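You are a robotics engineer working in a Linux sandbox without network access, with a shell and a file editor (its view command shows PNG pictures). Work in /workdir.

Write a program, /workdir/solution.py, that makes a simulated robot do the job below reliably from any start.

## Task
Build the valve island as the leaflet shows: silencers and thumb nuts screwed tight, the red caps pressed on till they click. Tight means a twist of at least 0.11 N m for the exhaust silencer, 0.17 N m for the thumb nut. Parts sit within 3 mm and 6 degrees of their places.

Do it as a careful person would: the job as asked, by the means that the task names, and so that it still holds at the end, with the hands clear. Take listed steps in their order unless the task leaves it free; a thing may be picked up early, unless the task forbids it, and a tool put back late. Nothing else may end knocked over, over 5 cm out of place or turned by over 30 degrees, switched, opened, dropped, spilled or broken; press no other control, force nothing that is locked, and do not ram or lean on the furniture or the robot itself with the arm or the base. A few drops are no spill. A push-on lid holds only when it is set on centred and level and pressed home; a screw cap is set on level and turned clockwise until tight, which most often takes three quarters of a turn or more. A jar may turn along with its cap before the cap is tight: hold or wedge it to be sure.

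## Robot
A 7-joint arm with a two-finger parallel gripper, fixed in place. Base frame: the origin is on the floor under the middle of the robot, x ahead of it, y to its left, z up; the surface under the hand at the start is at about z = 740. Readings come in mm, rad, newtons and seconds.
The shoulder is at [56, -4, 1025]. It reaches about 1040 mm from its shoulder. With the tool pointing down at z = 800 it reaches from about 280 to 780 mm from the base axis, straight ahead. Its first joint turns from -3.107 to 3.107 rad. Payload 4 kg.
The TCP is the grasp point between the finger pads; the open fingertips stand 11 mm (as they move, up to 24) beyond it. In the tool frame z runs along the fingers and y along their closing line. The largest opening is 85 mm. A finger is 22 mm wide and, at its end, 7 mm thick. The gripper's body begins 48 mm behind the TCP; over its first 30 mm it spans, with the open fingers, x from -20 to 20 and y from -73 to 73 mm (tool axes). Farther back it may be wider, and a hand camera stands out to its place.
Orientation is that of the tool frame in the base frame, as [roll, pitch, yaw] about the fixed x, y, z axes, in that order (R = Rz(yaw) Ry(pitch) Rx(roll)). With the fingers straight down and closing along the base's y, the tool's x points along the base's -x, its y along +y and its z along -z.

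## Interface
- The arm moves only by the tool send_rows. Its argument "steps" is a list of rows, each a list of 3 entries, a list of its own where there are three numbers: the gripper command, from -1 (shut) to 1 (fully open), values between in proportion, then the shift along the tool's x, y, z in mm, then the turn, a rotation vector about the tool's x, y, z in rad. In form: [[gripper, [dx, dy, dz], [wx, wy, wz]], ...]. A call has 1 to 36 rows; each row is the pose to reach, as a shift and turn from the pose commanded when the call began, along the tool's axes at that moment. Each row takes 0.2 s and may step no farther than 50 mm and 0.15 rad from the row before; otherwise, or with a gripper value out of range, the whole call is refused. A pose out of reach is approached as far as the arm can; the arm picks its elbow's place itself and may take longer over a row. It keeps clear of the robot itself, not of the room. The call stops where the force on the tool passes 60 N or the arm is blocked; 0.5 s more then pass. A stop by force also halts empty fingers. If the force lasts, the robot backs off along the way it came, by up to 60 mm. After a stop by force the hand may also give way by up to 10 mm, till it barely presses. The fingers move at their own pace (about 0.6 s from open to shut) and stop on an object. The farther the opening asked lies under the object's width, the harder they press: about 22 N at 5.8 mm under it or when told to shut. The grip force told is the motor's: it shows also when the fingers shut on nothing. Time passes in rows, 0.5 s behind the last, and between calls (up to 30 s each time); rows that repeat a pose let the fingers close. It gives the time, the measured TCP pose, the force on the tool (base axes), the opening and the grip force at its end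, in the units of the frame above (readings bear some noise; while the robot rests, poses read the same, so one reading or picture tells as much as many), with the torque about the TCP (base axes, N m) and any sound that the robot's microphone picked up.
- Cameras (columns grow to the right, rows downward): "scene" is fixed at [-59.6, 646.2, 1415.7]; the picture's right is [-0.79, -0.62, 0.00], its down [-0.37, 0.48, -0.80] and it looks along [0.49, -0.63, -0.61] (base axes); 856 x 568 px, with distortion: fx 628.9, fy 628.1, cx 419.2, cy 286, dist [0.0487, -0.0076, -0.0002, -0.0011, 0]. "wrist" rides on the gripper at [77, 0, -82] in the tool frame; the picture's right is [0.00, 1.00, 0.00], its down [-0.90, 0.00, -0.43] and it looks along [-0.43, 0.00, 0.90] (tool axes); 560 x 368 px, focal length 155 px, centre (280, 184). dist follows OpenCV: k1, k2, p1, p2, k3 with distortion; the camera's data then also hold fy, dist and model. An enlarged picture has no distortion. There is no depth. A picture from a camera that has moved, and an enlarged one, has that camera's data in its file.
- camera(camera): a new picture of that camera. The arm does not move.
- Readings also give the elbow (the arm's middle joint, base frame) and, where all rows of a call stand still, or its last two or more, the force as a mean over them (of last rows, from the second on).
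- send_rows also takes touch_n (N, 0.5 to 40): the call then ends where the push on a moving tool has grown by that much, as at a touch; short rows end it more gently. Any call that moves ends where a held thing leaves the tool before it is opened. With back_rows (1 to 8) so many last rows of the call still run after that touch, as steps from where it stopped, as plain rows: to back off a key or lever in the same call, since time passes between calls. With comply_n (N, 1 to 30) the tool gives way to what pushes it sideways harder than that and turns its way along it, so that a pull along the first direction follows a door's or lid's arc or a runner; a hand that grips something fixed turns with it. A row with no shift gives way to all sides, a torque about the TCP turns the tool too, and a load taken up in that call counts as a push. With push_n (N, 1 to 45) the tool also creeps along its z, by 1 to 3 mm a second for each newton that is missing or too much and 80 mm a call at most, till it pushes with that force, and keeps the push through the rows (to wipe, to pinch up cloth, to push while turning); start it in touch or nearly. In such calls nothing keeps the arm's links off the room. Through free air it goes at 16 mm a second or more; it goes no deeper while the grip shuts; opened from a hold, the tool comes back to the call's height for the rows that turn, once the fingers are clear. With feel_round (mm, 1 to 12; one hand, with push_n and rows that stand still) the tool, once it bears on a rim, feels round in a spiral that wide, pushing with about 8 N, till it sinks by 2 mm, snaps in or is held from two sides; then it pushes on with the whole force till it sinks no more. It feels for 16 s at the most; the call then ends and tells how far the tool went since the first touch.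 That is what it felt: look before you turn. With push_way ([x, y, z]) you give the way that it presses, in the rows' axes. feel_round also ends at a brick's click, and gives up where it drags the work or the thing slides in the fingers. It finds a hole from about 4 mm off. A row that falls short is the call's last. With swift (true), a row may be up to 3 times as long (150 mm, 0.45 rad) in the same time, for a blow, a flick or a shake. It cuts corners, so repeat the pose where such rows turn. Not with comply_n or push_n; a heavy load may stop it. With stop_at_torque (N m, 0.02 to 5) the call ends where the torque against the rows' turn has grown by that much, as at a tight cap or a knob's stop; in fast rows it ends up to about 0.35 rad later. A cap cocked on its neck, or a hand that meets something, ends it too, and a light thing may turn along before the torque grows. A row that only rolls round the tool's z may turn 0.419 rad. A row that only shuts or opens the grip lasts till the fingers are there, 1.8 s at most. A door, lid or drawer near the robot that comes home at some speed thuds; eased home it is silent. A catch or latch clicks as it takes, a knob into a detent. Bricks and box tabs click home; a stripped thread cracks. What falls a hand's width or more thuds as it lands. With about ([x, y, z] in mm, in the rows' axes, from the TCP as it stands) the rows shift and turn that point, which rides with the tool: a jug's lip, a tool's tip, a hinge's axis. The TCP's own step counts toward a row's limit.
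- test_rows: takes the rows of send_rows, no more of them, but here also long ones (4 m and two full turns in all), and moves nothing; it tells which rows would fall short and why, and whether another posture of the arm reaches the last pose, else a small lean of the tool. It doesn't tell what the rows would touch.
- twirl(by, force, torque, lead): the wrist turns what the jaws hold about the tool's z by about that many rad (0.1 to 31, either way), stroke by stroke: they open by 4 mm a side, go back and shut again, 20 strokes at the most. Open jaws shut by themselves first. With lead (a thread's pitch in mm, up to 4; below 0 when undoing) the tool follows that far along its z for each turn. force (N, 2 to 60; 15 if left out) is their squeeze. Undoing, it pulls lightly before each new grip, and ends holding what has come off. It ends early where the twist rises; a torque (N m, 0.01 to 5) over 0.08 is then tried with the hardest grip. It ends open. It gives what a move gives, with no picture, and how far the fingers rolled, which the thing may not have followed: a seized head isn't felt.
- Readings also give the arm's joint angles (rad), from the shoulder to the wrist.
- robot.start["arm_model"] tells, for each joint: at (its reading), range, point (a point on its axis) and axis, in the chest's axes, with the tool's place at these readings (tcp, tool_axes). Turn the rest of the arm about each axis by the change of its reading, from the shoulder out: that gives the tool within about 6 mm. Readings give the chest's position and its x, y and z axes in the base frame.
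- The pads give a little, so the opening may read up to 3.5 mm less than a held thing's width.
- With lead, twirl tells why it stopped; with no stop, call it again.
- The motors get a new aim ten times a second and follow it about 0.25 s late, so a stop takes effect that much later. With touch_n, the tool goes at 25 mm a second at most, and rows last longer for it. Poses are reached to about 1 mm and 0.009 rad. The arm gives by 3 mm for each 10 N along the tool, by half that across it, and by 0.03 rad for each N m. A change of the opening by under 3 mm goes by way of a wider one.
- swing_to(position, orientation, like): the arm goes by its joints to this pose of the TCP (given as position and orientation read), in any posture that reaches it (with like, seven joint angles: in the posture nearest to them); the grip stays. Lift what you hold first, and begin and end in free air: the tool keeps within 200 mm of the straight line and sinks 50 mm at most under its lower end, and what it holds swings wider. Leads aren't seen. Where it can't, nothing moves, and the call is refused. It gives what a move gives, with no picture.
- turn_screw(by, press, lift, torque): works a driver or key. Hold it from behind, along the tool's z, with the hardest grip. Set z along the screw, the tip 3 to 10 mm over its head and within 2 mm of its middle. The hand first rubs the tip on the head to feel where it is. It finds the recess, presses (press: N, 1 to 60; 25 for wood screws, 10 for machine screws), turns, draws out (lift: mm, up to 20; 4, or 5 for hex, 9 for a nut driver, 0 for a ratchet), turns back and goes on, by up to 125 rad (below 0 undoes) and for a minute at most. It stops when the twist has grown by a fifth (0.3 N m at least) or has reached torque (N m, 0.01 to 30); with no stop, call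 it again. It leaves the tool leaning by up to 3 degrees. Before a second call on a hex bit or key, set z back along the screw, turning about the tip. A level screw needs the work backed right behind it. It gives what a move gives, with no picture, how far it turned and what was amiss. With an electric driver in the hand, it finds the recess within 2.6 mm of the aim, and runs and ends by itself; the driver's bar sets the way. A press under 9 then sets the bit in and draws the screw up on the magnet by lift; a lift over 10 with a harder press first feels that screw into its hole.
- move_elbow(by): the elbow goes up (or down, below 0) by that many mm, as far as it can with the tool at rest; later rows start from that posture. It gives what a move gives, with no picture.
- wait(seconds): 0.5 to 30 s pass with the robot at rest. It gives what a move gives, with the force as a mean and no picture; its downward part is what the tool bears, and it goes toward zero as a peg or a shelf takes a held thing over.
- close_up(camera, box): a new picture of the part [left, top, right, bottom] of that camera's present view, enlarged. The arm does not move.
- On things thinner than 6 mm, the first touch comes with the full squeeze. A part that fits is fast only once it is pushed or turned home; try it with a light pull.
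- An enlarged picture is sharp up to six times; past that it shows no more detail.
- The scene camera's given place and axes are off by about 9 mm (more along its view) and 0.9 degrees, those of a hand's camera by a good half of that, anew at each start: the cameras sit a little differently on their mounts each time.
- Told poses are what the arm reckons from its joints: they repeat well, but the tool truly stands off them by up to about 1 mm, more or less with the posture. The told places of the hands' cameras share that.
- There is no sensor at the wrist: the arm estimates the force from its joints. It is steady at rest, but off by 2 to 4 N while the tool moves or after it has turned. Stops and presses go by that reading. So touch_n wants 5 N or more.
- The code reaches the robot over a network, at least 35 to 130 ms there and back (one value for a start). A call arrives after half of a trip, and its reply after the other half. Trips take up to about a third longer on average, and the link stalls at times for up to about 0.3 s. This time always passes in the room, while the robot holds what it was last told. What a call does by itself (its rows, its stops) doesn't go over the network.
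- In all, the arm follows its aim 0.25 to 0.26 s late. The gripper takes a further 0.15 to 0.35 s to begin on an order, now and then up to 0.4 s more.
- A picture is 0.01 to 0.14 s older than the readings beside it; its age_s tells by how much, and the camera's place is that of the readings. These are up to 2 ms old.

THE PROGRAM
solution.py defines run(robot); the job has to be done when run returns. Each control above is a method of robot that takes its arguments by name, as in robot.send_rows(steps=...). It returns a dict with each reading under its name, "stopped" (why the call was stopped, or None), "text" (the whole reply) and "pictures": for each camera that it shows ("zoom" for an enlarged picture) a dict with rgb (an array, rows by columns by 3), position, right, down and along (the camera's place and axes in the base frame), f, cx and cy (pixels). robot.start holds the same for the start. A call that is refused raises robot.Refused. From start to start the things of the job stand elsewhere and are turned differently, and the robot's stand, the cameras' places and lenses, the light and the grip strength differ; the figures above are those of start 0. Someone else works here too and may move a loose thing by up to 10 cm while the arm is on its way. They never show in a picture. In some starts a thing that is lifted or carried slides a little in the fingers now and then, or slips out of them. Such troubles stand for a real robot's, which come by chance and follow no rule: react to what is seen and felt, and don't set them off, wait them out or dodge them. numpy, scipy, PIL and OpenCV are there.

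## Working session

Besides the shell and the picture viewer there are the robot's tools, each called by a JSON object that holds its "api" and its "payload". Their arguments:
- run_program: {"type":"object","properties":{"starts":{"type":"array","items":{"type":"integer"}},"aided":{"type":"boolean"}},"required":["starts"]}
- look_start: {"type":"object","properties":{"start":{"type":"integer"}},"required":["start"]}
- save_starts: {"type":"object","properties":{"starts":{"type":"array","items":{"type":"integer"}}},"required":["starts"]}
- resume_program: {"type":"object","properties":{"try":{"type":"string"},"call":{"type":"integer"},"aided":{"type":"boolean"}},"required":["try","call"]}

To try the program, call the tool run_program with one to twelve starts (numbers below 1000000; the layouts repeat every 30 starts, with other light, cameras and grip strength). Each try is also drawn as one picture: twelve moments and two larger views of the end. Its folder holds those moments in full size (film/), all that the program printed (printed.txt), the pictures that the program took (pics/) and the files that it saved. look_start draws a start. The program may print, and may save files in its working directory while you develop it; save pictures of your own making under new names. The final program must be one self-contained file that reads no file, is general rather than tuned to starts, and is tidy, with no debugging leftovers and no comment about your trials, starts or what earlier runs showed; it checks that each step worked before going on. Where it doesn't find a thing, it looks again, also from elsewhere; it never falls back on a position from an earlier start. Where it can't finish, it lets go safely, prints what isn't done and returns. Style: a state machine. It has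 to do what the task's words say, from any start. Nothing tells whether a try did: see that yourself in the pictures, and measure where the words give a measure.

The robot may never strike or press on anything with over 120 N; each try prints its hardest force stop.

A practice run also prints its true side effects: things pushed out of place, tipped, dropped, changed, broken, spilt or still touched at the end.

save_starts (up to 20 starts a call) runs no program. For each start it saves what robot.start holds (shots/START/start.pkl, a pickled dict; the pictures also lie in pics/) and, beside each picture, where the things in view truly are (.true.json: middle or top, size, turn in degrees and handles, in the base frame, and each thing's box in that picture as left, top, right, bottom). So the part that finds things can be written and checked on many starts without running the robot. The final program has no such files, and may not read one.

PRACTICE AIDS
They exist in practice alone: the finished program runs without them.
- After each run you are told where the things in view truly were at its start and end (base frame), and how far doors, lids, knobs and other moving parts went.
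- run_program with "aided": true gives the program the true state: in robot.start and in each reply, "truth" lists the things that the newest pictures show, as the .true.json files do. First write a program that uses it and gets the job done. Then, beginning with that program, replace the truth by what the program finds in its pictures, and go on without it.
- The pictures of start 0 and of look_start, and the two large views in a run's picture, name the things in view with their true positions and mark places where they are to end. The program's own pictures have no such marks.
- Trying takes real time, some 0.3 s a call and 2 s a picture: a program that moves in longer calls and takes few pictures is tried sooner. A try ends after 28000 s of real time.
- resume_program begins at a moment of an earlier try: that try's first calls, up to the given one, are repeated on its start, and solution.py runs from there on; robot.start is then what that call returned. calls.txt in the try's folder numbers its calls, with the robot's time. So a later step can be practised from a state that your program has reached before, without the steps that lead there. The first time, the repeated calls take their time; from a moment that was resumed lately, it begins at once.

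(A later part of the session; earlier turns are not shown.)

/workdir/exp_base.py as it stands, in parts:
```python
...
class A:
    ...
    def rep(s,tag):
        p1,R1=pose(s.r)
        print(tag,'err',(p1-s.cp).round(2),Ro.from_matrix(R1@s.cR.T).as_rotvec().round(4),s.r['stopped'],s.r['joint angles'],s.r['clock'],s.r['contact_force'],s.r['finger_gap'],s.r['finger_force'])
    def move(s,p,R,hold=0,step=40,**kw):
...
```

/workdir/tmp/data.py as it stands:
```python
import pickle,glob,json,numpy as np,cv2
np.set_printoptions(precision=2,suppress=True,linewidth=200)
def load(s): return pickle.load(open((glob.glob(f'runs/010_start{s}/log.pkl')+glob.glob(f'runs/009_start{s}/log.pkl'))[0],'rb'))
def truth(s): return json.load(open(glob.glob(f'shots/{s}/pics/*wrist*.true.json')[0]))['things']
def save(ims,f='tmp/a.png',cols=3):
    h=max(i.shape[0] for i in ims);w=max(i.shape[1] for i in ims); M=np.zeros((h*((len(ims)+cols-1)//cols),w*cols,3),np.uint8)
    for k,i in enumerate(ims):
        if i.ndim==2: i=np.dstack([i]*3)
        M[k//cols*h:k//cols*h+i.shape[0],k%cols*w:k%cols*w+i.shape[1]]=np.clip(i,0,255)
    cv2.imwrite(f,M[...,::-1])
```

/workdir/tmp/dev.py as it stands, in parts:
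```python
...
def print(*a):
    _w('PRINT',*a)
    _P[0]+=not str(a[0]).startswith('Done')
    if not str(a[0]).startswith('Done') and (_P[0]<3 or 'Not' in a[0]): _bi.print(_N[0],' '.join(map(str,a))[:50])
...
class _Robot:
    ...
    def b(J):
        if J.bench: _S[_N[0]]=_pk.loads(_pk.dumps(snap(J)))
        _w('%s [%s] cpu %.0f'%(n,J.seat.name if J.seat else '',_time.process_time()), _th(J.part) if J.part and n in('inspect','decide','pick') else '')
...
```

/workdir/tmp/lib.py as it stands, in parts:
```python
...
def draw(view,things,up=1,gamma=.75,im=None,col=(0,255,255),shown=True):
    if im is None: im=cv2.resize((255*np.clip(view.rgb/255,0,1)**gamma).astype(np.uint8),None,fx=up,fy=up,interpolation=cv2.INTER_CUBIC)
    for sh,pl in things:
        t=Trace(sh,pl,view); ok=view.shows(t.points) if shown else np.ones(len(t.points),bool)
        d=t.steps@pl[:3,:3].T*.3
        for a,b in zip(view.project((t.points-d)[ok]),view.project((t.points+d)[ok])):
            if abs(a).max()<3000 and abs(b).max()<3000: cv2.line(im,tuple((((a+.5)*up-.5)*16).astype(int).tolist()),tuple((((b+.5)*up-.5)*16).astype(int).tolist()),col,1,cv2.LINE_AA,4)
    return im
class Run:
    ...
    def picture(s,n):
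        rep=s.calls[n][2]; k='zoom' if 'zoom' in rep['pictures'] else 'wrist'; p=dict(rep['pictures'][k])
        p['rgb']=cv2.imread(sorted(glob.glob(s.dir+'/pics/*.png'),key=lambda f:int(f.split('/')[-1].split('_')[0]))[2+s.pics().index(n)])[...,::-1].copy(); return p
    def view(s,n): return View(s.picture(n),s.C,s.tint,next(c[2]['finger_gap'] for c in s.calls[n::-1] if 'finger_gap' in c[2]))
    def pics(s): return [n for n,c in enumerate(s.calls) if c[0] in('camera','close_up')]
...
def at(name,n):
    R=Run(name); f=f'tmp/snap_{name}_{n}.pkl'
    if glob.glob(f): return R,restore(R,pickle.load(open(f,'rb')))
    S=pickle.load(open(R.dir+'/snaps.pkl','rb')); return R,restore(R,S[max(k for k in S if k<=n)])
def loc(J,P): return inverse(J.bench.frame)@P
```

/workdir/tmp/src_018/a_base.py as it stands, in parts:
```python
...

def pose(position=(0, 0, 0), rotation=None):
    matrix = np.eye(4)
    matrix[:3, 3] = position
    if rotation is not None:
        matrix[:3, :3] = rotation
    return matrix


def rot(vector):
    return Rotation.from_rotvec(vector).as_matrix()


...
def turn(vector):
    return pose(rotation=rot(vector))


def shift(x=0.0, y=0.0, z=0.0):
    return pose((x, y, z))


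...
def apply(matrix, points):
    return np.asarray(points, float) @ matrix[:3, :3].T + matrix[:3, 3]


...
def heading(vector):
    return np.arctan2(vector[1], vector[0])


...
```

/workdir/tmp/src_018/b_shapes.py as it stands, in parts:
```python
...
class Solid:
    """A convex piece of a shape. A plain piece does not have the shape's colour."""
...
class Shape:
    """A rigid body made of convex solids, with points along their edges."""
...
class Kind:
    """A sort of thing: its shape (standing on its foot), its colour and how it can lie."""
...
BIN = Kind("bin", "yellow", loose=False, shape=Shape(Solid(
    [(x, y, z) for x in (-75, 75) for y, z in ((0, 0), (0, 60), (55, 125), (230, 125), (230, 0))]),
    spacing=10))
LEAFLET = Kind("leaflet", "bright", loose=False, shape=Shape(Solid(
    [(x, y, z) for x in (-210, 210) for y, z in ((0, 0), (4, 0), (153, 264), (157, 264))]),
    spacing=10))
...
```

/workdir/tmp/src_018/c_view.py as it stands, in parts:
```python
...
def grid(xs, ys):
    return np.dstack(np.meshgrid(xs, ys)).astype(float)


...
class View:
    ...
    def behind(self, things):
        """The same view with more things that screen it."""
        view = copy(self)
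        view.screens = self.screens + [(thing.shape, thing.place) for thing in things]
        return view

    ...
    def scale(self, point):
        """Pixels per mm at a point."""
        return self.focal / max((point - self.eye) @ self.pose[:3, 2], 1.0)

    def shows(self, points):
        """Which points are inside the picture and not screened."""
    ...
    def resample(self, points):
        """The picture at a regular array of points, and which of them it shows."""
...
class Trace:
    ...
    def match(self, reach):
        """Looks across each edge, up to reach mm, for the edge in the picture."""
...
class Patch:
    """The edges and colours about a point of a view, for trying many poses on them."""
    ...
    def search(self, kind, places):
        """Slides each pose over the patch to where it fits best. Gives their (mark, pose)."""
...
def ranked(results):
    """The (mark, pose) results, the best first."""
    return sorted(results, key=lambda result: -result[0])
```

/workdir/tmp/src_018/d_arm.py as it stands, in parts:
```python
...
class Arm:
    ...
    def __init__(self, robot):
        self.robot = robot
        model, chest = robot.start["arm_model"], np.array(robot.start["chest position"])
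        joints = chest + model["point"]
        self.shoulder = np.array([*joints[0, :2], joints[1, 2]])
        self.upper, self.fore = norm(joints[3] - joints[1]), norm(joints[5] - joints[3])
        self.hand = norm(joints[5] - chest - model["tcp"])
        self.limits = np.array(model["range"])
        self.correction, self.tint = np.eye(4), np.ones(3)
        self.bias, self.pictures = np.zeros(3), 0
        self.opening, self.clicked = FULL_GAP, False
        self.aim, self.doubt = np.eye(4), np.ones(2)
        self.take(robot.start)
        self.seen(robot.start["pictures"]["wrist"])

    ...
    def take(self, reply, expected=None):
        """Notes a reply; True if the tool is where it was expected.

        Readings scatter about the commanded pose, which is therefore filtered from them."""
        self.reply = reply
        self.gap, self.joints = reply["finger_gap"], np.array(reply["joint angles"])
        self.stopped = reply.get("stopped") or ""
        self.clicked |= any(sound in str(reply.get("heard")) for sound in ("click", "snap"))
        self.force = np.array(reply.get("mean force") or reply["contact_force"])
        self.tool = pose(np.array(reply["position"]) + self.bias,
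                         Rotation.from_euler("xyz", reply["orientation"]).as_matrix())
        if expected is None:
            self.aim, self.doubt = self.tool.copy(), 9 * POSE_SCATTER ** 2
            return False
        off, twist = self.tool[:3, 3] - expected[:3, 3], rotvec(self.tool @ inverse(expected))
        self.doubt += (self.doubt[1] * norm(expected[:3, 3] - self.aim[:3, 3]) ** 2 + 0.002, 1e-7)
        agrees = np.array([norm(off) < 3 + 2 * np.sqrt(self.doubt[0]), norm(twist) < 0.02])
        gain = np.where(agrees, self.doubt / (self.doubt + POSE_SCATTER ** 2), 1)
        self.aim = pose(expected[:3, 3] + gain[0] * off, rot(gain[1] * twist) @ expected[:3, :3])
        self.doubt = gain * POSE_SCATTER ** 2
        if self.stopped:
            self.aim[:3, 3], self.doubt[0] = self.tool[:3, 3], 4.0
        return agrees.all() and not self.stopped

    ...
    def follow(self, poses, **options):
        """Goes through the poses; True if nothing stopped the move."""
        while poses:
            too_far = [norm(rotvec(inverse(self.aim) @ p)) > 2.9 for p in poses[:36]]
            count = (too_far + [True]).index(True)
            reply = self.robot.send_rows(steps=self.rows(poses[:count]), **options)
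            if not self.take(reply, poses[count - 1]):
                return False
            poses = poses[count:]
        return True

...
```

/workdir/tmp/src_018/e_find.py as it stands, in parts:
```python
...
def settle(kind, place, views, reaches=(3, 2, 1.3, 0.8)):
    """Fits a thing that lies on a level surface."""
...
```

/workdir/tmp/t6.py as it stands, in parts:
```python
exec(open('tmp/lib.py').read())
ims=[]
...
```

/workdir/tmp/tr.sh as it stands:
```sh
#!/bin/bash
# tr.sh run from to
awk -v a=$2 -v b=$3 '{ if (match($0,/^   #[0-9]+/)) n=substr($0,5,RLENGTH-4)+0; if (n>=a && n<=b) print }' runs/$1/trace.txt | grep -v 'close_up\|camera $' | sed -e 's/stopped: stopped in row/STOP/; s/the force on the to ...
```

```bash
cd /workdir; export OMP_NUM_THREADS=1; grep -B3 "fell short" runs/01[4-7]_*/trace.txt | cut -c1-140 | head -30; cat > tmp/t9.py <<'E'
exec(open('tmp/lib.py').read())
import collections
cnt=collections.Counter()
for d in glob.glob('runs/01[4-8]_*'):
    for c in Run(d[5:]).calls:
        if c[0]=='send_rows':
            cnt[tuple(k for k in c[2] if k not in('clock','position','orientation','contact_force','moment','finger_gap','finger_force','joint angles','elbow','chest position','chest axes','text','pictures','stopped','mean force','heard')),re.sub(r'[\d.]+','N',str(c[2]['stopped']))[:130]]+=1
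for k,v in sorted(cnt.items(),key=str): print(v,k)
E
python3 tmp/t9.py; for s in 13 18 38 5; do grep -h "twirl\|^tighten\|^run_down" runs/018_start$s/trace.txt | tail -8 | sed 's/{.*}//' | cut -c1-170; done
```

```text
runs/015_start1/trace.txt-  SEEMING green valve [-0.54, 0.14, 0.57] hold [-0.04, 0.0, 30.89]
runs/015_start1/trace.txt-carry [green valve in pocket 4] cpu 61 
runs/015_start1/trace.txt-   #187 t468 send_ 24  [26.8, -49.0, 79.6] gap 52.0 F [0.0, 1.1, -1.8] j3 -1.93 j7 3.06
runs/015_start1/trace.txt:PRINT carry: the arm fell short
--
runs/015_start1/trace.txt-  SEEMING green valve [-0.75, 0.08, 0.87] hold [0.17, 0.0, 29.83]
runs/015_start1/trace.txt-carry [green valve in pocket 4] cpu 64 
runs/015_start1/trace.txt-   #207 t498 send_ 20  [22.1, -64.2, 78.6] gap 52.0 F [1.5, 1.7, -1.0] j3 -1.92 j7 3.06
runs/015_start1/trace.txt:PRINT carry: the arm fell short
--
runs/015_start1/trace.txt-  SEEMING green valve [-0.54, 0.18, 0.23] hold [0.69, -0.0, 30.45]
runs/015_start1/trace.txt-carry [green valve in pocket 4] cpu 67 
runs/015_start1/trace.txt-   #227 t528 send_ 19  [22.1, -65.5, 79.5] gap 52.0 F [-0.1, 1.7, -0.5] j3 -2.00 j7 3.06
runs/015_start1/trace.txt:PRINT carry: the arm fell short
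--
runs/015_start1/trace.txt-  SEEMING green valve [-0.42, 0.12, 0.25] hold [0.31, -0.0, 30.92]
runs/015_start1/trace.txt-carry [green valve in pocket 4] cpu 71 
runs/015_start1/trace.txt-   #247 t557 send_ 19  [23.0, -66.0, 79.7] gap 52.0 F [0.2, 1.5, -0.6] j3 -1.98 j7 3.06
runs/015_start1/trace.txt:PRINT carry: the arm fell short
--
runs/015_start1/trace.txt-  SEEMING green valve [-0.67, 0.14, 0.45] hold [0.28, 0.0, 30.32]
runs/015_start1/trace.txt-carry [green valve in pocket 4] cpu 73 
runs/015_start1/trace.txt-   #267 t586 send_ 19  [22.3, -66.0, 78.4] gap 52.0 F [1.3, 1.1, -0.1] j3 -1.96 j7 3.06
runs/015_start1/trace.txt:PRINT carry: the arm fell short
--
runs/015_start1/trace.txt-  SEEMING green valve [-0.46, 0.1, 0.29] hold [-0.31, 0.0, 30.93]
runs/015_start1/trace.txt-carry [green valve in pocket 4] cpu 76 
runs/015_start1/trace.txt-   #287 t615 send_ 19  [22.2, -65.9, 79.5] gap 52.0 F [-0.1, 1.6, -0.3] j3 -1.99 j7 3.05
runs/015_start1/trace.txt:PRINT carry: the arm fell short
--
1 (("joints allow a turn about the tool's z of", 'stopped in row 1'), 'stopped in row N: the held thing left the tool; the commanded pose is now the measured one')
2 (("joints allow a turn about the tool's z of", 'stopped in row 10'), "stopped in row N: the force on the tool changed by as much as was asked; the commanded pose now lies on the row's line, as far alo")
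1 (("joints allow a turn about the tool's z of", 'stopped in row 10'), 'stopped in row N: the held thing left the tool; the commanded pose is now the measured one')
2 (("joints allow a turn about the tool's z of", 'stopped in row 10', 'truth'), "stopped in row N: the force on the tool changed by as much as was asked; the commanded pose now lies on the row's line, as far alo")
2 (("joints allow a turn about the tool's z of", 'stopped in row 11', 'truth'), 'stopped in row N: the held thing left the tool; the commanded pose is now the measured one')
2 (("joints allow a turn about the tool's z of", 'stopped in row 12'), "stopped in row N: the force on the tool changed by as much as was asked; the commanded pose now lies on the row's line, as far alo")
1 (("joints allow a turn about the tool's z of", 'stopped in row 12'), 'stopped in row N: the held thing left the tool; the commanded pose is now the measured one')
1 (("joints allow a turn about the tool's z of", 'stopped in row 13'), 'stopped in row N: the held thing left the tool; the commanded pose is now the measured one')
1 (("joints allow a turn about the tool's z of", 'stopped in row 18', 'truth'), "stopped in row N: the force on the tool changed by as much as was asked; the commanded pose now lies on the row's line, as far alo")
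4 (("joints allow a turn about the tool's z of", 'stopped in row 2', 'truth'), "stopped in row N: the force on the tool changed by as much as was asked; the commanded pose now lies on the row's line, as far alo")
7 (("joints allow a turn about the tool's z of", 'stopped in row 21'), "stopped in row N: the force on the tool changed by as much as was asked; the commanded pose now lies on the row's line, as far alo")
2 (("joints allow a turn about the tool's z of", 'stopped in row 21', 'truth'), "stopped in row N: the force on the tool changed by as much as was asked; the commanded pose now lies on the row's line, as far alo")
1 (("joints allow a turn about the tool's z of", 'stopped in row 27'), 'stopped in row N: the held thing left the tool; the commanded pose is now the measured one')
1 (("joints allow a turn about the tool's z of", 'stopped in row 4'), "stopped in row N: the force on the tool changed by as much as was asked; the commanded pose now lies on the row's line, as far alo")
1 (("joints allow a turn about the tool's z of", 'stopped in row 4', 'truth'), "stopped in row N: the force on the tool changed by as much as was asked; the commanded pose now lies on the row's line, as far alo")
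15 (("joints allow a turn about the tool's z of", 'stopped in row 5'), "stopped in row N: the force on the tool changed by as much as was asked; the commanded pose now lies on the row's line, as far alo")
64 (("joints allow a turn about the tool's z of", 'stopped in row 5', 'truth'), "stopped in row N: the force on the tool changed by as much as was asked; the commanded pose now lies on the row's line, as far alo")
13 (("joints allow a turn about the tool's z of", 'stopped in row 6'), "stopped in row N: the force on the tool changed by as much as was asked; the commanded pose now lies on the row's line, as far alo")
6 (("joints allow a turn about the tool's z of", 'stopped in row 6', 'truth'), "stopped in row N: the force on the tool changed by as much as was asked; the commanded pose now lies on the row's line, as far alo")
73 (("joints allow a turn about the tool's z of", 'stopped in row 7'), "stopped in row N: the force on the tool changed by as much as was asked; the commanded pose now lies on the row's line, as far alo")
1 (("joints allow a turn about the tool's z of", 'stopped in row 7'), 'stopped in row N: the held thing left the tool; the commanded pose is now the measured one')
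35 (("joints allow a turn about the tool's z of", 'stopped in row 7', 'truth'), "stopped in row N: the force on the tool changed by as much as was asked; the commanded pose now lies on the row's line, as far alo")
1 (("joints allow a turn about the tool's z of", 'stopped in row 7', 'truth'), 'stopped in row N: the held thing left the tool; the commanded pose is now the measured one')
73 (("joints allow a turn about the tool's z of", 'stopped in row 8'), "stopped in row N: the force on the tool changed by as much as was asked; the commanded pose now lies on the row's line, as far alo")
5 (("joints allow a turn about the tool's z of", 'stopped in row 8'), 'stopped in row N: the held thing left the tool; the commanded pose is now the measured one')
39 (("joints allow a turn about the tool's z of", 'stopped in row 8', 'truth'), "stopped in row N: the force on the tool changed by as much as was asked; the commanded pose now lies on the row's line, as far alo")
2 (("joints allow a turn about the tool's z of", 'stopped in row 8', 'truth'), 'stopped in row N: the held thing left the tool; the commanded pose is now the measured one')
5 (("joints allow a turn about the tool's z of", 'stopped in row 9'), "stopped in row N: the force on the tool changed by as much as was asked; the commanded pose now lies on the row's line, as far alo")
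1 (("joints allow a turn about the tool's z of", 'stopped in row 9', 'truth'), "stopped in row N: the force on the tool changed by as much as was asked; the commanded pose now lies on the row's line, as far alo")
1 (("joints allow a turn about the tool's z of", 'stopped in row 9', 'truth'), 'stopped in row N: the held thing left the tool; the commanded pose is now the measured one')
15 (("joints allow a turn about the tool's z of", 'the tool went since the first touch'), 'None')
3 (("joints allow a turn about the tool's z of", 'the tool went since the first touch', 'stopped in row 8'), 'stopped in row N: it sank and bears again, or is held from two sides; the commanded pose is now the measured one')
2 (("joints allow a turn about the tool's z of", 'the tool went since the first touch', 'stopped in row 8', 'truth'), 'stopped in row N: it sank and bears again, or is held from two sides; the commanded pose is now the measured one')
8 (("joints allow a turn about the tool's z of", 'the tool went since the first touch', 'truth'), 'None')
5670 (("joints allow a turn about the tool's z of", 'truth'), 'None')
7043 (("joints allow a turn about the tool's z of",), 'None')
1 (('out of reach, approached as far as the arm can', "joints allow a turn about the tool's z of", 'stopped in row 15', 'truth'), "stopped in row N: the force on the tool changed by as much as was asked; the commanded pose now lies on the row's line, as far alo")
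57 (('out of reach, approached as far as the arm can', "joints allow a turn about the tool's z of", 'truth'), 'None')
   #305 t882 twirl 0  [100.5, -13.7, 69.5] gap 37.5 F [-1.6, 1.8, -0.8] j3 0.42 j7 -1.08 fingers rolled: 6.091
run_down [thumb nut on stud 2] cpu 47 
tighten [thumb nut on stud 1] cpu 47 
   #317 t930 twirl 0  [-101.3, -14.6, 68.0] gap 37.5 F [-1.9, 0.3, -0.4] j3 0.32 j7 -0.71 stopped: the twist at the wrist rose to the torque asked for fingers rolled: 6.3
tighten [thumb nut on stud 2] cpu 47 
   #328 t977 twirl 0  [100.7, -14.3, 68.8] gap 38.1 F [-0.9, 1.0, -1.1] j3 0.38 j7 -0.58 stopped: it turns too hard, or the strokes slip, at about 0.20 N m fingers rolled
tighten [thumb nut on stud 1] cpu 47 
   #340 t1006 twirl 0  [-100.9, -14.5, 68.3] gap 38.1 F [-1.0, 0.4, -0.8] j3 -0.40 j7 1.25 stopped: the twist at the wrist rose to the torque asked for
   #310 t865 twirl 0  [101.5, -14.4, 69.6] gap 38.1 F [-0.0, -1.2, 0.1] j3 0.68 j7 -2.05 fingers rolled: 4.067
run_down [thumb nut on stud 2] cpu 49 
tighten [thumb nut on stud 1] cpu 49 
   #323 t927 twirl 0  [-100.9, -13.8, 68.7] gap 37.5 F [0.4, 4.3, 1.1] j3 0.44 j7 -0.93 stopped: the twist at the wrist rose to the torque asked for fingers rolled: 8.604
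tighten [thumb nut on stud 2] cpu 49 
   #335 t980 twirl 0  [101.9, -13.7, 68.5] gap 37.5 F [-0.9, -1.8, -3.8] j3 0.96 j7 -2.47 stopped: it turns too hard, or the strokes slip, at about 0.19 N m fingers rolle
tighten [thumb nut on stud 1] cpu 50 
   #347 t1011 twirl 0  [-100.6, -13.8, 69.1] gap 37.5 F [0.9, -2.0, -2.5] j3 -0.05 j7 1.29 stopped: the twist at the wrist rose to the torque asked for fingers rolled: 0.
tighten [thumb nut on stud 1] cpu 60 
   #372 t1010 twirl 0  [-101.3, -14.2, 69.7] gap 37.5 F [1.5, -2.0, -0.2] j3 0.39 j7 -0.79 stopped: the twist at the wrist rose to the torque asked for fingers rolled: 3.
tighten [thumb nut on stud 2] cpu 60 
   #383 t1045 twirl 0  [101.9, -13.6, 69.2] gap 37.5 F [-1.0, -1.4, -0.3] j3 0.64 j7 -1.78 stopped: it turns too hard, or the strokes slip, at about 0.22 N m fingers roll
tighten [thumb nut on stud 1] cpu 60 
   #395 t1142 twirl 0  [-99.8, -13.4, 69.2] gap 37.5 F [-0.5, 1.1, -0.9] j3 1.04 j7 -3.06 fingers rolled: 14.486
tighten [thumb nut on stud 1] cpu 61 
   #406 t1171 twirl 0  [-99.9, -13.8, 69.6] gap 37.5 F [0.5, 0.4, -1.4] j3 -0.20 j7 1.42 stopped: the twist at the wrist rose to the torque asked for fingers rolled: 0.01
   #302 t881 twirl 0  [100.4, -15.0, 69.7] gap 37.4 F [-4.2, 5.1, 0.4] j3 1.02 j7 -2.49 fingers rolled: 11.048
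run_down [thumb nut on stud 2] cpu 59 
tighten [thumb nut on stud 1] cpu 59 
   #314 t928 twirl 0  [-101.7, -13.8, 68.8] gap 37.4 F [0.6, -0.9, 0.3] j3 0.51 j7 -0.48 stopped: the twist at the wrist rose to the torque asked for fingers rolled: 5.41
tighten [thumb nut on stud 2] cpu 60 
   #325 t964 twirl 0  [100.6, -15.0, 68.4] gap 37.4 F [0.2, 2.7, 0.0] j3 0.85 j7 -1.16 stopped: it turns too hard, or the strokes slip, at about 0.21 N m fingers rolled: 
tighten [thumb nut on stud 1] cpu 60 
   #337 t993 twirl 0  [-100.6, -14.2, 68.6] gap 37.4 F [0.1, -1.1, -1.2] j3 -0.04 j7 1.16 stopped: the twist at the wrist rose to the torque asked for fingers rolled: 0.3
```

```bash
cd /workdir; tmp/tr.sh 018_start38 283 412 200 | grep "twirl\|SEATED\|^tighten\|^run_down\|^screw" | sed "s/'lead': 1.0,'torque': 0.23//" | cut -c1-190; for r in runs/018_*; do echo -n "$r "; awk '/^tighten \[thumb/{t=1} /^(inspect|search)/{t=0} t&&/twirl/{n=split($0,a,"rolled: "); s=(/rose to/?"T":/too hard/?"s":"-"); printf "%s%.1f ", s, a[2]} t&&/SEATED/{split($0,b,", "); printf "(%.1f) ", b[3]}' $r/trace.txt; echo; done
```

```text
  SEATED thumb nut 2 0.94 [-0.15,0.8,4.58] tilt 1.3
   #288 t709 twirl 0 {'by': 15.0,} [-100.3,-13.0,71.2] gap 37.5 F [2.3,-2.2,-2.3] j3 0.14 j7 -0.75 fingers rolled: 14.992
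run_down [thumb nut on stud 1] cpu 56 
  SEATED thumb nut 2 0.93 [-0.12,0.98,2.28] tilt 1.7
   #299 t762 twirl 0 {'by': 10.54,} [-100.5,-12.9,69.8] gap 38.0 F [0.9,-0.2,1.3] j3 0.63 j7 -2.26 fingers rolled: 10.542
run_down [thumb nut on stud 1] cpu 56 
  SEATED thumb nut 2 0.93 [0.02,0.82,0.89] tilt 2.5
screw_on [thumb nut on stud 2] cpu 59 
   #336 t846 twirl 0 {'by': 9.42,} [102.4,-12.8,72.7] gap 37.5 F [-1.3,1.6,0.4] j3 0.70 j7 -2.63 fingers rolled: 9.425
  SEATED thumb nut 1 0.98 [0.57,-0.12,2.87] tilt 0.1
run_down [thumb nut on stud 2] cpu 59 
  SEATED thumb nut 2 0.97 [0.09,-0.45,4.14] tilt 1.3
   #349 t925 twirl 0 {'by': 15.0,} [102.0,-13.5,71.0] gap 37.5 F [1.7,-1.3,-1.1] j3 0.20 j7 -0.74 fingers rolled: 14.992
run_down [thumb nut on stud 2] cpu 59 
  SEATED thumb nut 2 0.95 [-0.2,-0.28,2.04] tilt 2.4
   #360 t976 twirl 0 {'by': 9.05,} [101.8,-13.5,69.7] gap 38.0 F [1.5,-1.2,-2.4] j3 0.36 j7 -0.98 fingers rolled: 9.058
run_down [thumb nut on stud 2] cpu 59 
  SEATED thumb nut 2 0.95 [-0.23,-0.22,0.95] tilt 3.5
tighten [thumb nut on stud 1] cpu 60 
   #372 t1010 twirl 0 {'by': 15.0,} [-101.3,-14.2,69.7] gap 37.5 F [1.5,-2.0,-0.2] j3 0.39 j7 -0.79 stopped: the twist at the wrist rose to the torque asked for fingers rolle
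  SEATED thumb nut 2 0.92 [0.09,0.94,0.11] tilt 3.4
tighten [thumb nut on stud 2] cpu 60 
   #383 t1045 twirl 0 {'by': 15.0,} [101.9,-13.6,69.2] gap 37.5 F [-1.0,-1.4,-0.3] j3 0.64 j7 -1.78 stopped: it turns too hard,or the strokes slip,at about 0.22 N m fingers r
  SEATED thumb nut 2 0.93 [-0.23,-0.06,-0.2] tilt 3.8
tighten [thumb nut on stud 1] cpu 60 
   #395 t1142 twirl 0 {'by': 15.0,} [-99.8,-13.4,69.2] gap 37.5 F [-0.5,1.1,-0.9] j3 1.04 j7 -3.06 fingers rolled: 14.486
  SEATED thumb nut 2 0.93 [0.2,0.62,0.52] tilt 3.3
tighten [thumb nut on stud 1] cpu 61 
   #406 t1171 twirl 0 {'by': 15.0,} [-99.9,-13.8,69.6] gap 37.5 F [0.5,0.4,-1.4] j3 -0.20 j7 1.42 stopped: the twist at the wrist rose to the torque asked for fingers rolled:
runs/018_start1 T10.5 (-1.1) T9.2 (-0.7) T0.0 (-0.9) 
runs/018_start13 T6.4 (-0.4) s5.3 (-0.5) T0.0 (-0.8) 
runs/018_start14 T7.7 (-0.6) T5.7 (-0.7) T0.0 (-0.3) 
runs/018_start15 T6.5 (-0.4) T7.3 (-0.5) T0.0 (-0.4) 
runs/018_start16 T4.2 (-0.2) T5.2 (-0.1) T0.0 (0.2) 
runs/018_start17 T0.6 (0.6) s2.4 (0.4) T1.3 (-0.1) T0.3 (0.4) 
runs/018_start18 T8.6 (-0.4) s7.5 (-1.1) T0.0 (-0.7) 
runs/018_start32 T4.6 (-0.2) T8.4 (-0.7) T0.0 (-0.5) 
runs/018_start38 T3.5 (0.1) s3.4 (-0.2) -14.5 (0.5) T0.0 (0.7) 
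runs/018_start4 T9.9 (-0.4) T6.8 (-0.6) T0.0 (-0.5) 
runs/018_start41 T1.2 (0.1) T2.7 (-0.7) T0.0 (-0.5) 
runs/018_start5 T5.4 (-0.2) s2.5 (-0.4) T0.4 (-0.1) 
```

```bash
cd /workdir; cat > tmp/seated.py <<'E'
import sys,re,glob,numpy as np
d={}
for f in glob.glob('runs/%s_*/trace.txt'%sys.argv[1]):
  for l in open(f):
    m=re.match(r'  SEATED (.*) (\d) ([\d.]+) \[(.*), (.*), (.*)\] tilt (.*)',l)
    if m and float(m[3])>.45: d.setdefault((m[1],m[2]),[]).append((float(m[3]),np.hypot(float(m[4]),float(m[5])),float(m[6]),float(m[7])))
for k,v in sorted(d.items()):
    v=np.array(v); print(k,len(v),'mark',np.percentile(v[:,0],[0,5,50]).round(2),'off',np.percentile(v[:,1],[50,95,100]).round(1),'z',np.percentile(v[:,2],[0,50,100]).round(1),'tilt',np.percentile(v[:,3],[50,95,100]).round(1))
E
python3 tmp/seated.py 018; grep CAL runs/018_*/trace.txt | cut -c6-
```

```text
('blanking block', '1') 12 mark [0.76 0.77 0.8 ] off [0.7 1.5 1.7] z [-0.7 -0.3  2.7] tilt [0.3 1.4 1.6]
('clamp bar', '1') 12 mark [0.89 0.9  0.95] off [0.2 0.6 0.8] z [-2.5 -1.5  0.1] tilt [0.4 0.6 0.7]
('clamp bar', '2') 1 mark [0.71 0.71 0.71] off [0.1 0.1 0.1] z [-1.5 -1.5 -1.5] tilt [0.5 0.5 0.5]
('coil', '1') 48 mark [0.77 0.77 0.88] off [0.6 1.1 1.3] z [-1.4 -0.2  0.7] tilt [0.4 1.7 2.3]
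('green valve', '1') 24 mark [0.89 0.9  0.92] off [0.5 1.  1. ] z [-1.  -0.6  2.6] tilt [0.4 0.8 1. ]
('orange valve', '1') 24 mark [0.89 0.89 0.9 ] off [0.6 1.2 1.2] z [-1.  -0.6  0.1] tilt [0.3 0.6 0.7]
('red cap', '1') 96 mark [0.88 0.9  0.94] off [0.5 0.9 1.3] z [-0.7  1.2  4.2] tilt [0.3 0.8 1.3]
('red cap', '2') 1 mark [0.91 0.91 0.91] off [0.5 0.5 0.5] z [1.1 1.1 1.1] tilt [0.4 0.4 0.4]
('silencer', '1') 48 mark [0.81 0.82 0.88] off [0.5 1.  1.2] z [-0.6  1.   2.6] tilt [0.2 0.8 0.9]
('silencer', '2') 24 mark [0.8  0.8  0.86] off [0.5 1.4 1.5] z [-0.6  0.5  1.6] tilt [0.2 0.5 0.5]
('thumb nut', '1') 48 mark [0.88 0.92 0.96] off [0.5 1.1 1.3] z [-2.2  1.1  4.1] tilt [0.8 2.7 3.4]
('thumb nut', '2') 111 mark [0.89 0.91 0.94] off [0.4 1.  1.3] z [-1.1  0.7  4.8] tilt [0.7 2.4 3.8]
018_start1/trace.txt:  CAL 5 [-0.7, 4.3, 2.0] [-0.0, 0.006, 0.001] misfit 0.19
018_start13/trace.txt:  CAL 5 [1.9, 2.1, -0.2] [0.001, 0.002, -0.0] misfit 0.25
018_start14/trace.txt:  CAL 5 [-2.5, -3.3, -2.4] [-0.001, 0.002, 0.002] misfit 0.19
018_start15/trace.txt:  CAL 5 [-0.7, 1.3, 2.2] [-0.012, -0.012, 0.006] misfit 0.22
018_start16/trace.txt:  CAL 5 [2.3, -3.4, -0.3] [0.008, -0.006, 0.004] misfit 0.46
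018_start17/trace.txt:  CAL 5 [-0.2, -3.3, -0.1] [0.004, -0.005, 0.001] misfit 0.27
018_start18/trace.txt:  CAL 5 [1.7, -2.6, 7.5] [0.005, -0.002, 0.002] misfit 0.28
018_start32/trace.txt:  CAL 5 [4.2, 0.3, 4.9] [0.002, -0.001, -0.003] misfit 0.52
018_start38/trace.txt:  CAL 5 [-0.3, -4.4, 2.0] [-0.001, 0.002, 0.001] misfit 0.50
018_start4/trace.txt:  CAL 5 [1.5, -1.3, -3.1] [-0.001, -0.006, 0.002] misfit 0.30
018_start41/trace.txt:  CAL 5 [-5.1, 1.8, 1.3] [0.003, 0.0, 0.01] misfit 0.32
018_start5/trace.txt:  CAL 5 [3.9, 4.4, -2.3] [0.009, -0.002, 0.002] misfit 0.64
```

```bash
cd /workdir; export OMP_NUM_THREADS=1; cat > tmp/t9.py <<'E'
exec(open('tmp/lib.py').read())
ims=[]
for d in sorted(glob.glob('runs/018_*'))+['runs/014_start%d'%s for s in (0,3,6,7,9,10,12)]+['runs/017_start19']:
    R,J=at(d[5:],34); L=[t for t in J.bench.scenery if t.kind is LEAFLET]
    if not L: print(d,'no leaflet'); continue
    L=L[0]; u=grid(np.linspace(-210,210,280),np.linspace(1,0,200))
    pts=apply(L.place,np.dstack([u[...,0],153*u[...,1],264*u[...,1]]))
    best=None
    for n in R.pics()[6:18]:
        v=R.view(n); rgb,sh=v.resample(pts); sc=sh.mean()**3*v.scale(L.middle)
        if best is None or sc>best[0]: best=(sc,rgb)
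    ims.append(np.clip(best[1],0,255).astype(np.uint8))
save(ims,cols=5)
E
python3 tmp/t9.py
```

```text
runs/018_start15 no leaflet
runs/018_start38 no leaflet
```

View /workdir/tmp/a.png

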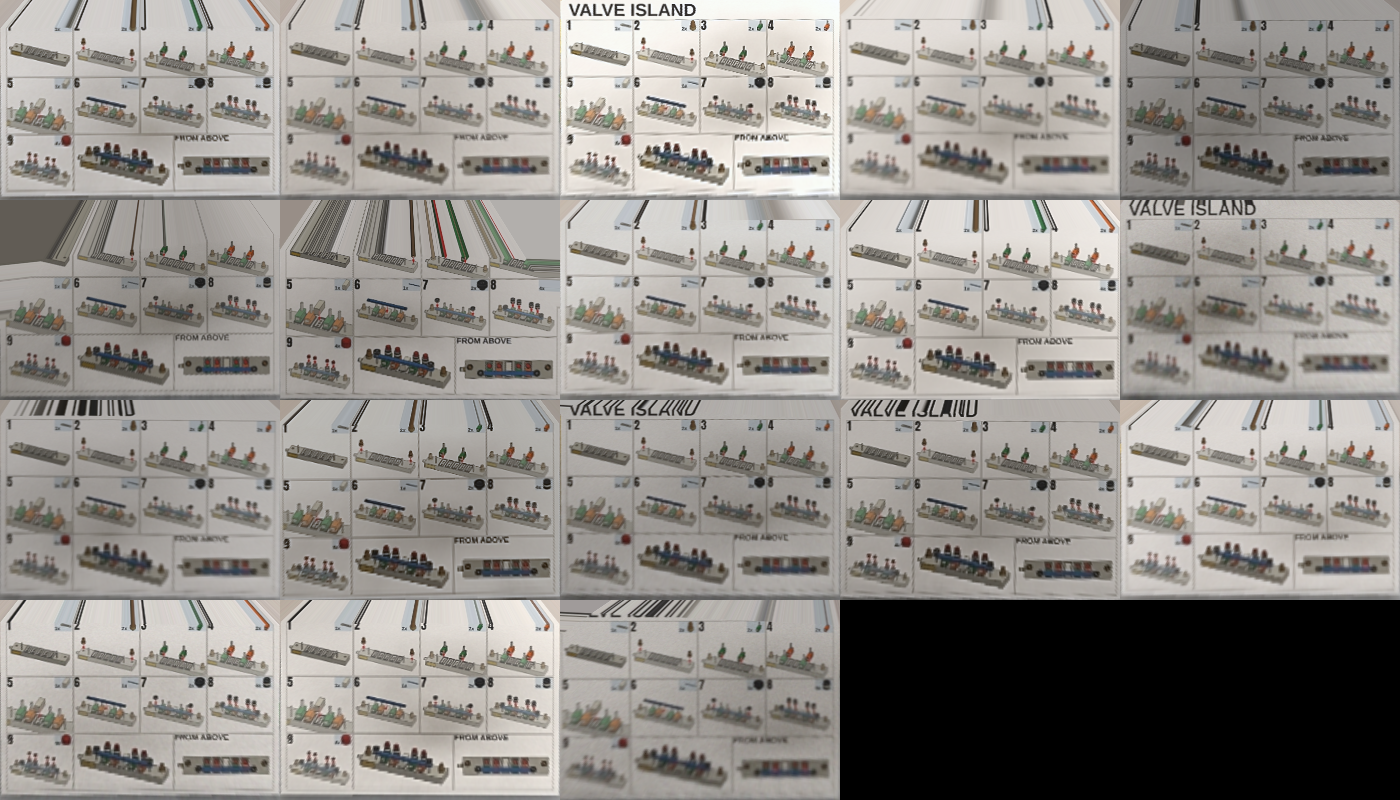

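```bash
cd /workdir; export OMP_NUM_THREADS=1; grep -h BENCH runs/01[4578]_*/trace.txt | python3 -c "
import sys,re
for l in sys.stdin: print(re.findall(r'(tray|bin|leaflet) ([\d.]+) (\[.*?\])',l))
" | sed "s/['()]//g; s/\.0//g; s/, -31\]/]/g" | sort -u | cut -c1-110 | awk 'NR%1==0' | head -50; cat > tmp/t9.py <<'E'
exec(open('tmp/lib.py').read())
ims=[]
for name in ('018_start15','018_start38'):
    R,J=at(name,34); b=J.bench; W=[n for n in R.pics()[6:18] if R.calls[n][0]=='camera']; V=[R.view(n) for n in W]
    yaws = heading(b.frame[:, 0]) + np.radians(np.arange(-24, 25, 4)); found=[]; kind=LEAFLET
    for view, point in product(V, [b.at(x, y) for x in (-180, 0, 180) for y in (200, 300)]):
        place = shift(*point[:2], b.level) @ turn(np.median(yaws) * Z)
        for slide in (130, 50):
            middle = apply(place, kind.shape.middle)
            if not view.shows(apply(place, kind.shape.points)).mean() > 0.3: break
            turned = [pose((*middle[:2], b.level), rot(yaw * Z)) @ shift(*-kind.shape.middle[:2]) for yaw in yaws]
            _, place = ranked(Patch(view, middle, kind.shape.radius, slide).search(kind, turned))[0]
        else: found.append(settle(kind, place, V, (4, 2.5, 1.5, 0.8, 0.5)))
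    found.sort(key=lambda t:-t.mark); print(name,[(round(float(t.mark),2),np.round(loc(J,t.place)[:2,3]).tolist()) for t in found[:5]])
    ims+=[draw(V[k],[(kind.shape,found[0].place)]) for k in (1,2,3)]
save(ims,cols=3)
E
python3 tmp/t9.py
```

```text
[tray, 0.63, [-339, 7], bin, 0.49, [-477, 236], leaflet, 0.64, [40, 218]]
[tray, 0.70, [-339, 10], bin, 0.59, [-476, 236], leaflet, 0.67, [-25, 242]]
[tray, 0.72, [-359, 16], bin, 0.50, [-485, 237], leaflet, 0.72, [-36, 240]]
[tray, 0.74, [-319, 14], bin, 0.47, [-483, 236], leaflet, 0.66, [52, 228]]
[tray, 0.75, [-339, 5], bin, 0.50, [-484, 237], leaflet, 0.68, [41, 223]]
[tray, 0.76, [-337, 8], bin, 0.55, [-475, 238], leaflet, 0.66, [72, 192]]
[tray, 0.78, [-338, 6], bin, 0.55, [-478, 237], leaflet, 0.66, [71, 194]]
[tray, 0.78, [-339, 6], bin, 0.53, [-479, 235], leaflet, 0.71, [-8, 245]]
[tray, 0.79, [-339, 6], bin, 0.51, [-483, 237], leaflet, 0.63, [36, 221]]
[tray, 0.80, [-339, 11], bin, 0.53, [-481, 238], leaflet, 0.73, [-62, 208]]
[tray, 0.80, [-339, 5], bin, 0.40, [-484, 240], leaflet, 0.66, [-128, 215]]
[tray, 0.81, [-338, 6], bin, 0.54, [-476, 236], leaflet, 0.67, [-25, 242]]
[tray, 0.81, [-339, 5], bin, 0.55, [-482, 235], leaflet, 0.69, [-2, 250]]
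[tray, 0.82, [-338, 11], bin, 0.55, [-481, 237], leaflet, 0.71, [-62, 208]]
[tray, 0.82, [-338, 5], bin, 0.51, [-480, 236], leaflet, 0.67, [-25, 242]]
[tray, 0.82, [-339, 6], bin, 0.51, [-479, 237], leaflet, 0.64, [37, 221]]
[tray, 0.82, [-359, 17], bin, 0.56, [-481, 237], leaflet, 0.70, [-36, 240]]
[tray, 0.83, [-311, 23], bin, 0.51, [-481, 237], leaflet, 0.70, [38, 225]]
[tray, 0.83, [-339, 6], bin, 0.53, [-483, 237], leaflet, 0.66, [42, 223]]
[tray, 0.84, [-312, 23], bin, 0.52, [-481, 237], leaflet, 0.69, [38, 226]]
[tray, 0.84, [-321, -35], bin, 0.35, [-476, 252], leaflet, 0.70, [-74, 193]]
[tray, 0.84, [-340, 5], bin, 0.53, [-483, 237], leaflet, 0.68, [41, 223]]
[tray, 0.84, [-345, -5], bin, 0.52, [-480, 235], leaflet, 0.74, [56, 236]]
[tray, 0.84, [-359, 17], bin, 0.56, [-482, 237], leaflet, 0.71, [-36, 240]]
[tray, 0.85, [-311, 23], bin, 0.55, [-476, 237], leaflet, 0.70, [38, 225]]
[tray, 0.85, [-338, 6], bin, 0.34, [-480, 245], leaflet, 0.67, [-92, 238]]
[tray, 0.85, [-345, -4], bin, 0.54, [-480, 235], leaflet, 0.75, [56, 236]]
[tray, 0.86, [-338, 5], bin, 0.54, [-480, 236], leaflet, 0.73, [28, 237]]
[tray, 0.86, [-339, 5], bin, 0.55, [-482, 238], leaflet, 0.71, [38, 221]]
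[tray, 0.86, [-339, 6], bin, 0.56, [-480, 234], leaflet, 0.70, [-2, 250]]
[tray, 0.86, [-345, -5], bin, 0.59, [-477, 235], leaflet, 0.75, [56, 236]]
[tray, 0.87, [-338, 6], bin, 0.53, [-481, 236], leaflet, 0.74, [28, 237]]
[tray, 0.87, [-340, 4], bin, 0.51, [-482, 236], leaflet, 0.74, [-9, 245]]
[tray, 0.87, [-340, 6], bin, 0.59, [-478, 237], leaflet, 0.70, [5, 240]]
[tray, 0.88, [-338, 5], bin, 0.58, [-479, 236], leaflet, 0.69, [-34, 228]]
[tray, 0.88, [-339, 5], bin, 0.51, [-482, 237], leaflet, 0.73, [-27, 229]]
[tray, 0.88, [-339, 5], bin, 0.52, [-477, 236], leaflet, 0.74, [-95, 178]]
[tray, 0.88, [-339, 5], bin, 0.54, [-481, 236], leaflet, 0.71, [28, 237]]
[tray, 0.88, [-339, 6], bin, 0.52, [-480, 238], leaflet, 0.76, [42, 224]]
[tray, 0.88, [-340, 5], bin, 0.54, [-482, 236], leaflet, 0.72, [-9, 245]]
[tray, 0.89, [-338, 5], bin, 0.56, [-481, 236], leaflet, 0.72, [26, 243]]
[tray, 0.89, [-339, 5], bin, 0.51, [-478, 236], leaflet, 0.73, [-95, 178]]
[tray, 0.89, [-340, 5], bin, 0.54, [-480, 236], leaflet, 0.70, [-6, 256]]
[tray, 0.90, [-339, 5], bin, 0.51, [-476, 236], leaflet, 0.68, [-94, 177]]
018_start15 [(0.7, [38.0, 225.0]), (0.7, [38.0, 225.0]), (0.29, [17.0, 231.0]), (0.29, [121.0, 72.0]), (0.29, [59.0, 234.0])]
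018_start38 [(0.76, [42.0, 224.0]), (0.76, [42.0, 224.0]), (0.75, [42.0, 224.0]), (0.5, [54.0, 225.0]), (0.33, [63.0, 235.0])]
```

View /workdir/tmp/a.png

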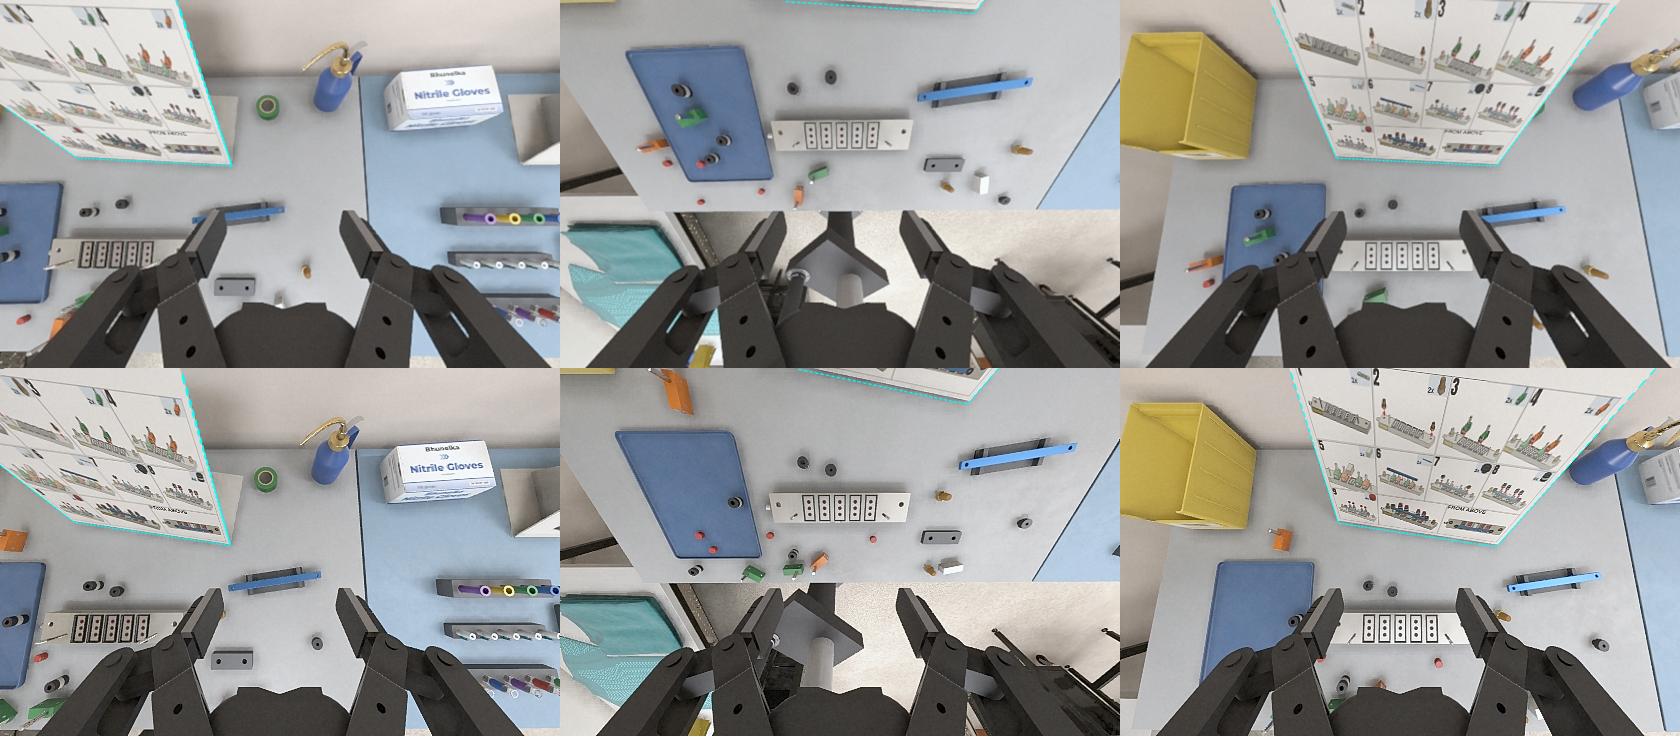

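```bash
cd /workdir; export OMP_NUM_THREADS=1; grep -o "bin 0.[34][0-9] \[[^]]*\]" runs/01[4578]_*/trace.txt | cut -c6-; cat > tmp/t9.py <<'E'
exec(open('tmp/lib.py').read())
import subprocess
ims=[]
for name in subprocess.getoutput("grep -l 'bin 0.3' runs/01[4578]_*/trace.txt").split()[:2]:
    name=name.split('/')[1]
    R,J=at(name,44); b=J.bench; W=[n for n in R.pics()[6:18] if R.calls[n][0]=='camera']; V=[R.view(n) for n in W]
    t=[t for t in b.scenery if t.kind is BIN][0]
    ims+=[draw(V[k],[(t.shape,t.place)]) for k in (3,4,5)]
save(ims,cols=3)
E
python3 tmp/t9.py
```

```text
014_start0/trace.txt:bin 0.47 [-483.0, 236.0, -31.0]
014_start6/trace.txt:bin 0.35 [-476.0, 252.0, -31.0]
014_start9/trace.txt:bin 0.34 [-480.0, 245.0, -31.0]
017_start19/trace.txt:bin 0.40 [-484.0, 240.0, -31.0]
017_start2/trace.txt:bin 0.49 [-477.0, 236.0, -31.0]
```

View /workdir/tmp/a.png

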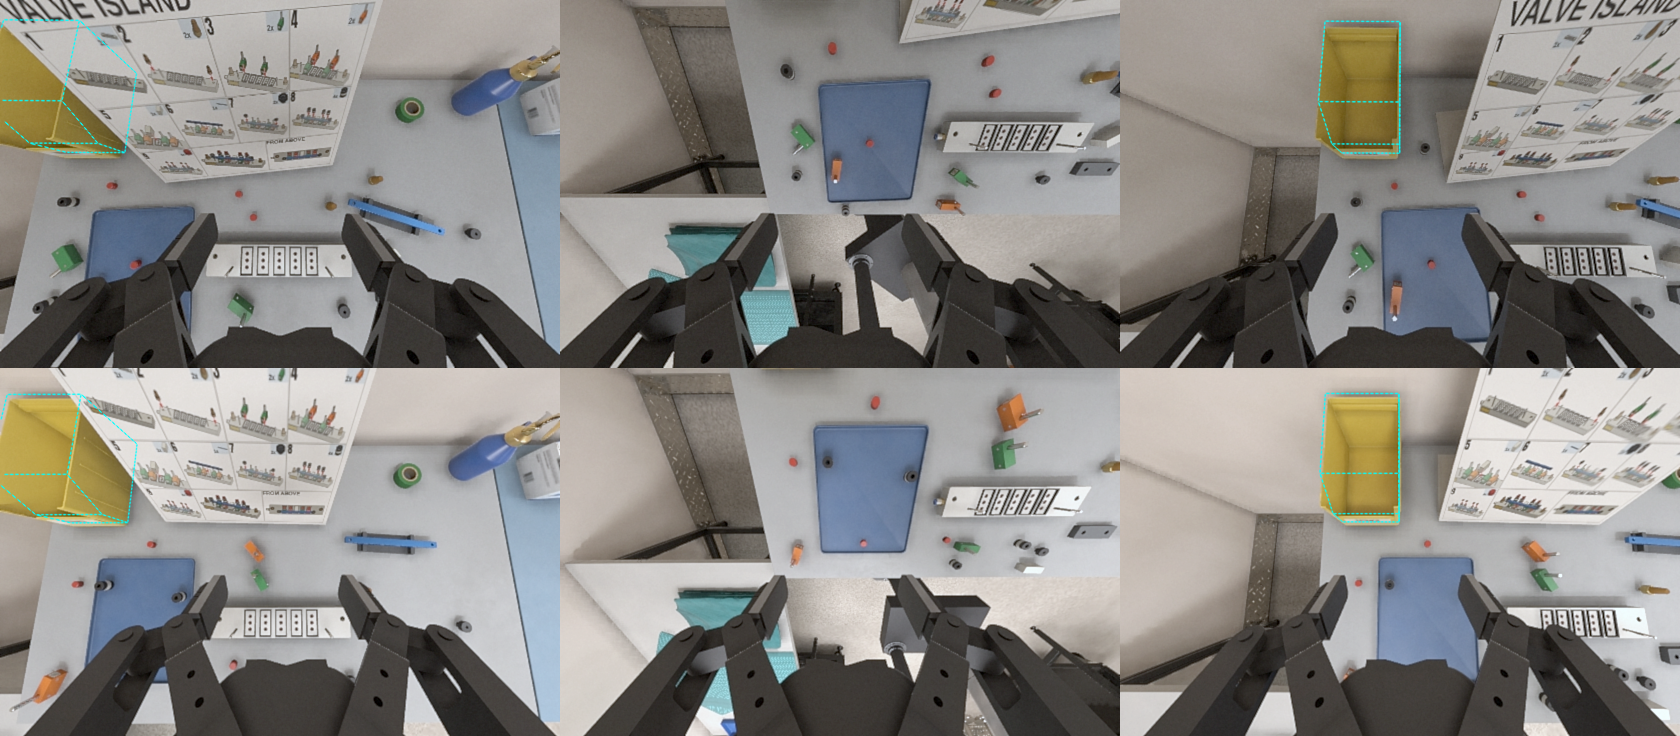

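```bash
cd /workdir; export OMP_NUM_THREADS=1; cat > tmp/t9.py <<'E'
exec(open('tmp/lib.py').read())
D=[]
for name in ('014_start6','014_start9','014_start0','017_start19','018_start1','018_start5','018_start14','018_start17'):
    R,J=at(name,48); b=J.bench; W=[n for n in R.pics()[6:18] if R.calls[n][0]=='camera']; 
    L=[t for t in b.scenery if t.kind is LEAFLET]; t=[t for t in b.scenery if t.kind is BIN][0]
    V=[R.view(n).behind(L) for n in W[3:]]+[R.view(R.pics()[17]).behind(L)]
    D.append((V,b.frame@shift(-480,236,-31)@pose(rotation=loc(J,t.place)[:3,:3]),J))
def mk(p):
    w,f,s,h,l,w0,y0=p
    return Kind("bin","yellow",loose=False,shape=Shape(Solid([(x*ww,y,z) for x in (-1,1) for ww,y,z in ((w0,y0,0),(w,0,f),(w,s,h),(w,l,h),(w0,l,0))]),spacing=10))
def sc(p):
    K=mk(p); return np.mean([settle(K,P,V,(4,2.5,1.5,.8,.5)).mark for V,P,_ in D])
p=np.array([75,60,55,125,230,75,0.]); best=sc(p); print(best)
for step in (10,5,2.5):
    for it in range(3):
        ch=False
        for k in range(7):
            for s in (step,-step):
                q=p.copy(); q[k]+=s; m=sc(q)
                if m>best+.002: best,p,ch=m,q,True; break
        if not ch: break
    print(step,p,best,flush=True)
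K=mk(p); ims=[]
for V,P,J in D:
    t=settle(K,P,V,(4,2.5,1.5,.8,.5)); print(round(t.mark,2),np.round(loc(J,t.place)[:2,3]),np.round(np.degrees(heading(loc(J,t.place)[:,0])),1))
    if len(ims)<6: ims+=[draw(V[k],[(K.shape,t.place)]) for k in (0,2,3)]
save(ims,cols=3)
E
timeout 550 python3 tmp/t9.py
```

```text
0.49101285504417336
10 [ 75.  70.  25. 125. 230.  65.   0.] 0.5513873849180981
5 [ 75.  80.  10. 125. 230.  70.   0.] 0.6380334419622817
2.5 [ 75.   82.5   2.5 122.5 232.5  70.    0. ] 0.7472783221339466
0.77 [-478.  237.] -0.1
0.79 [-477.  236.] 0.1
0.66 [-479.  236.] 0.7
0.66 [-480.  237.] 0.1
0.78 [-476.  237.] 0.0
0.71 [-477.  239.] 0.4
0.8 [-478.  236.] -0.1
0.8 [-476.  236.] -0.0
```

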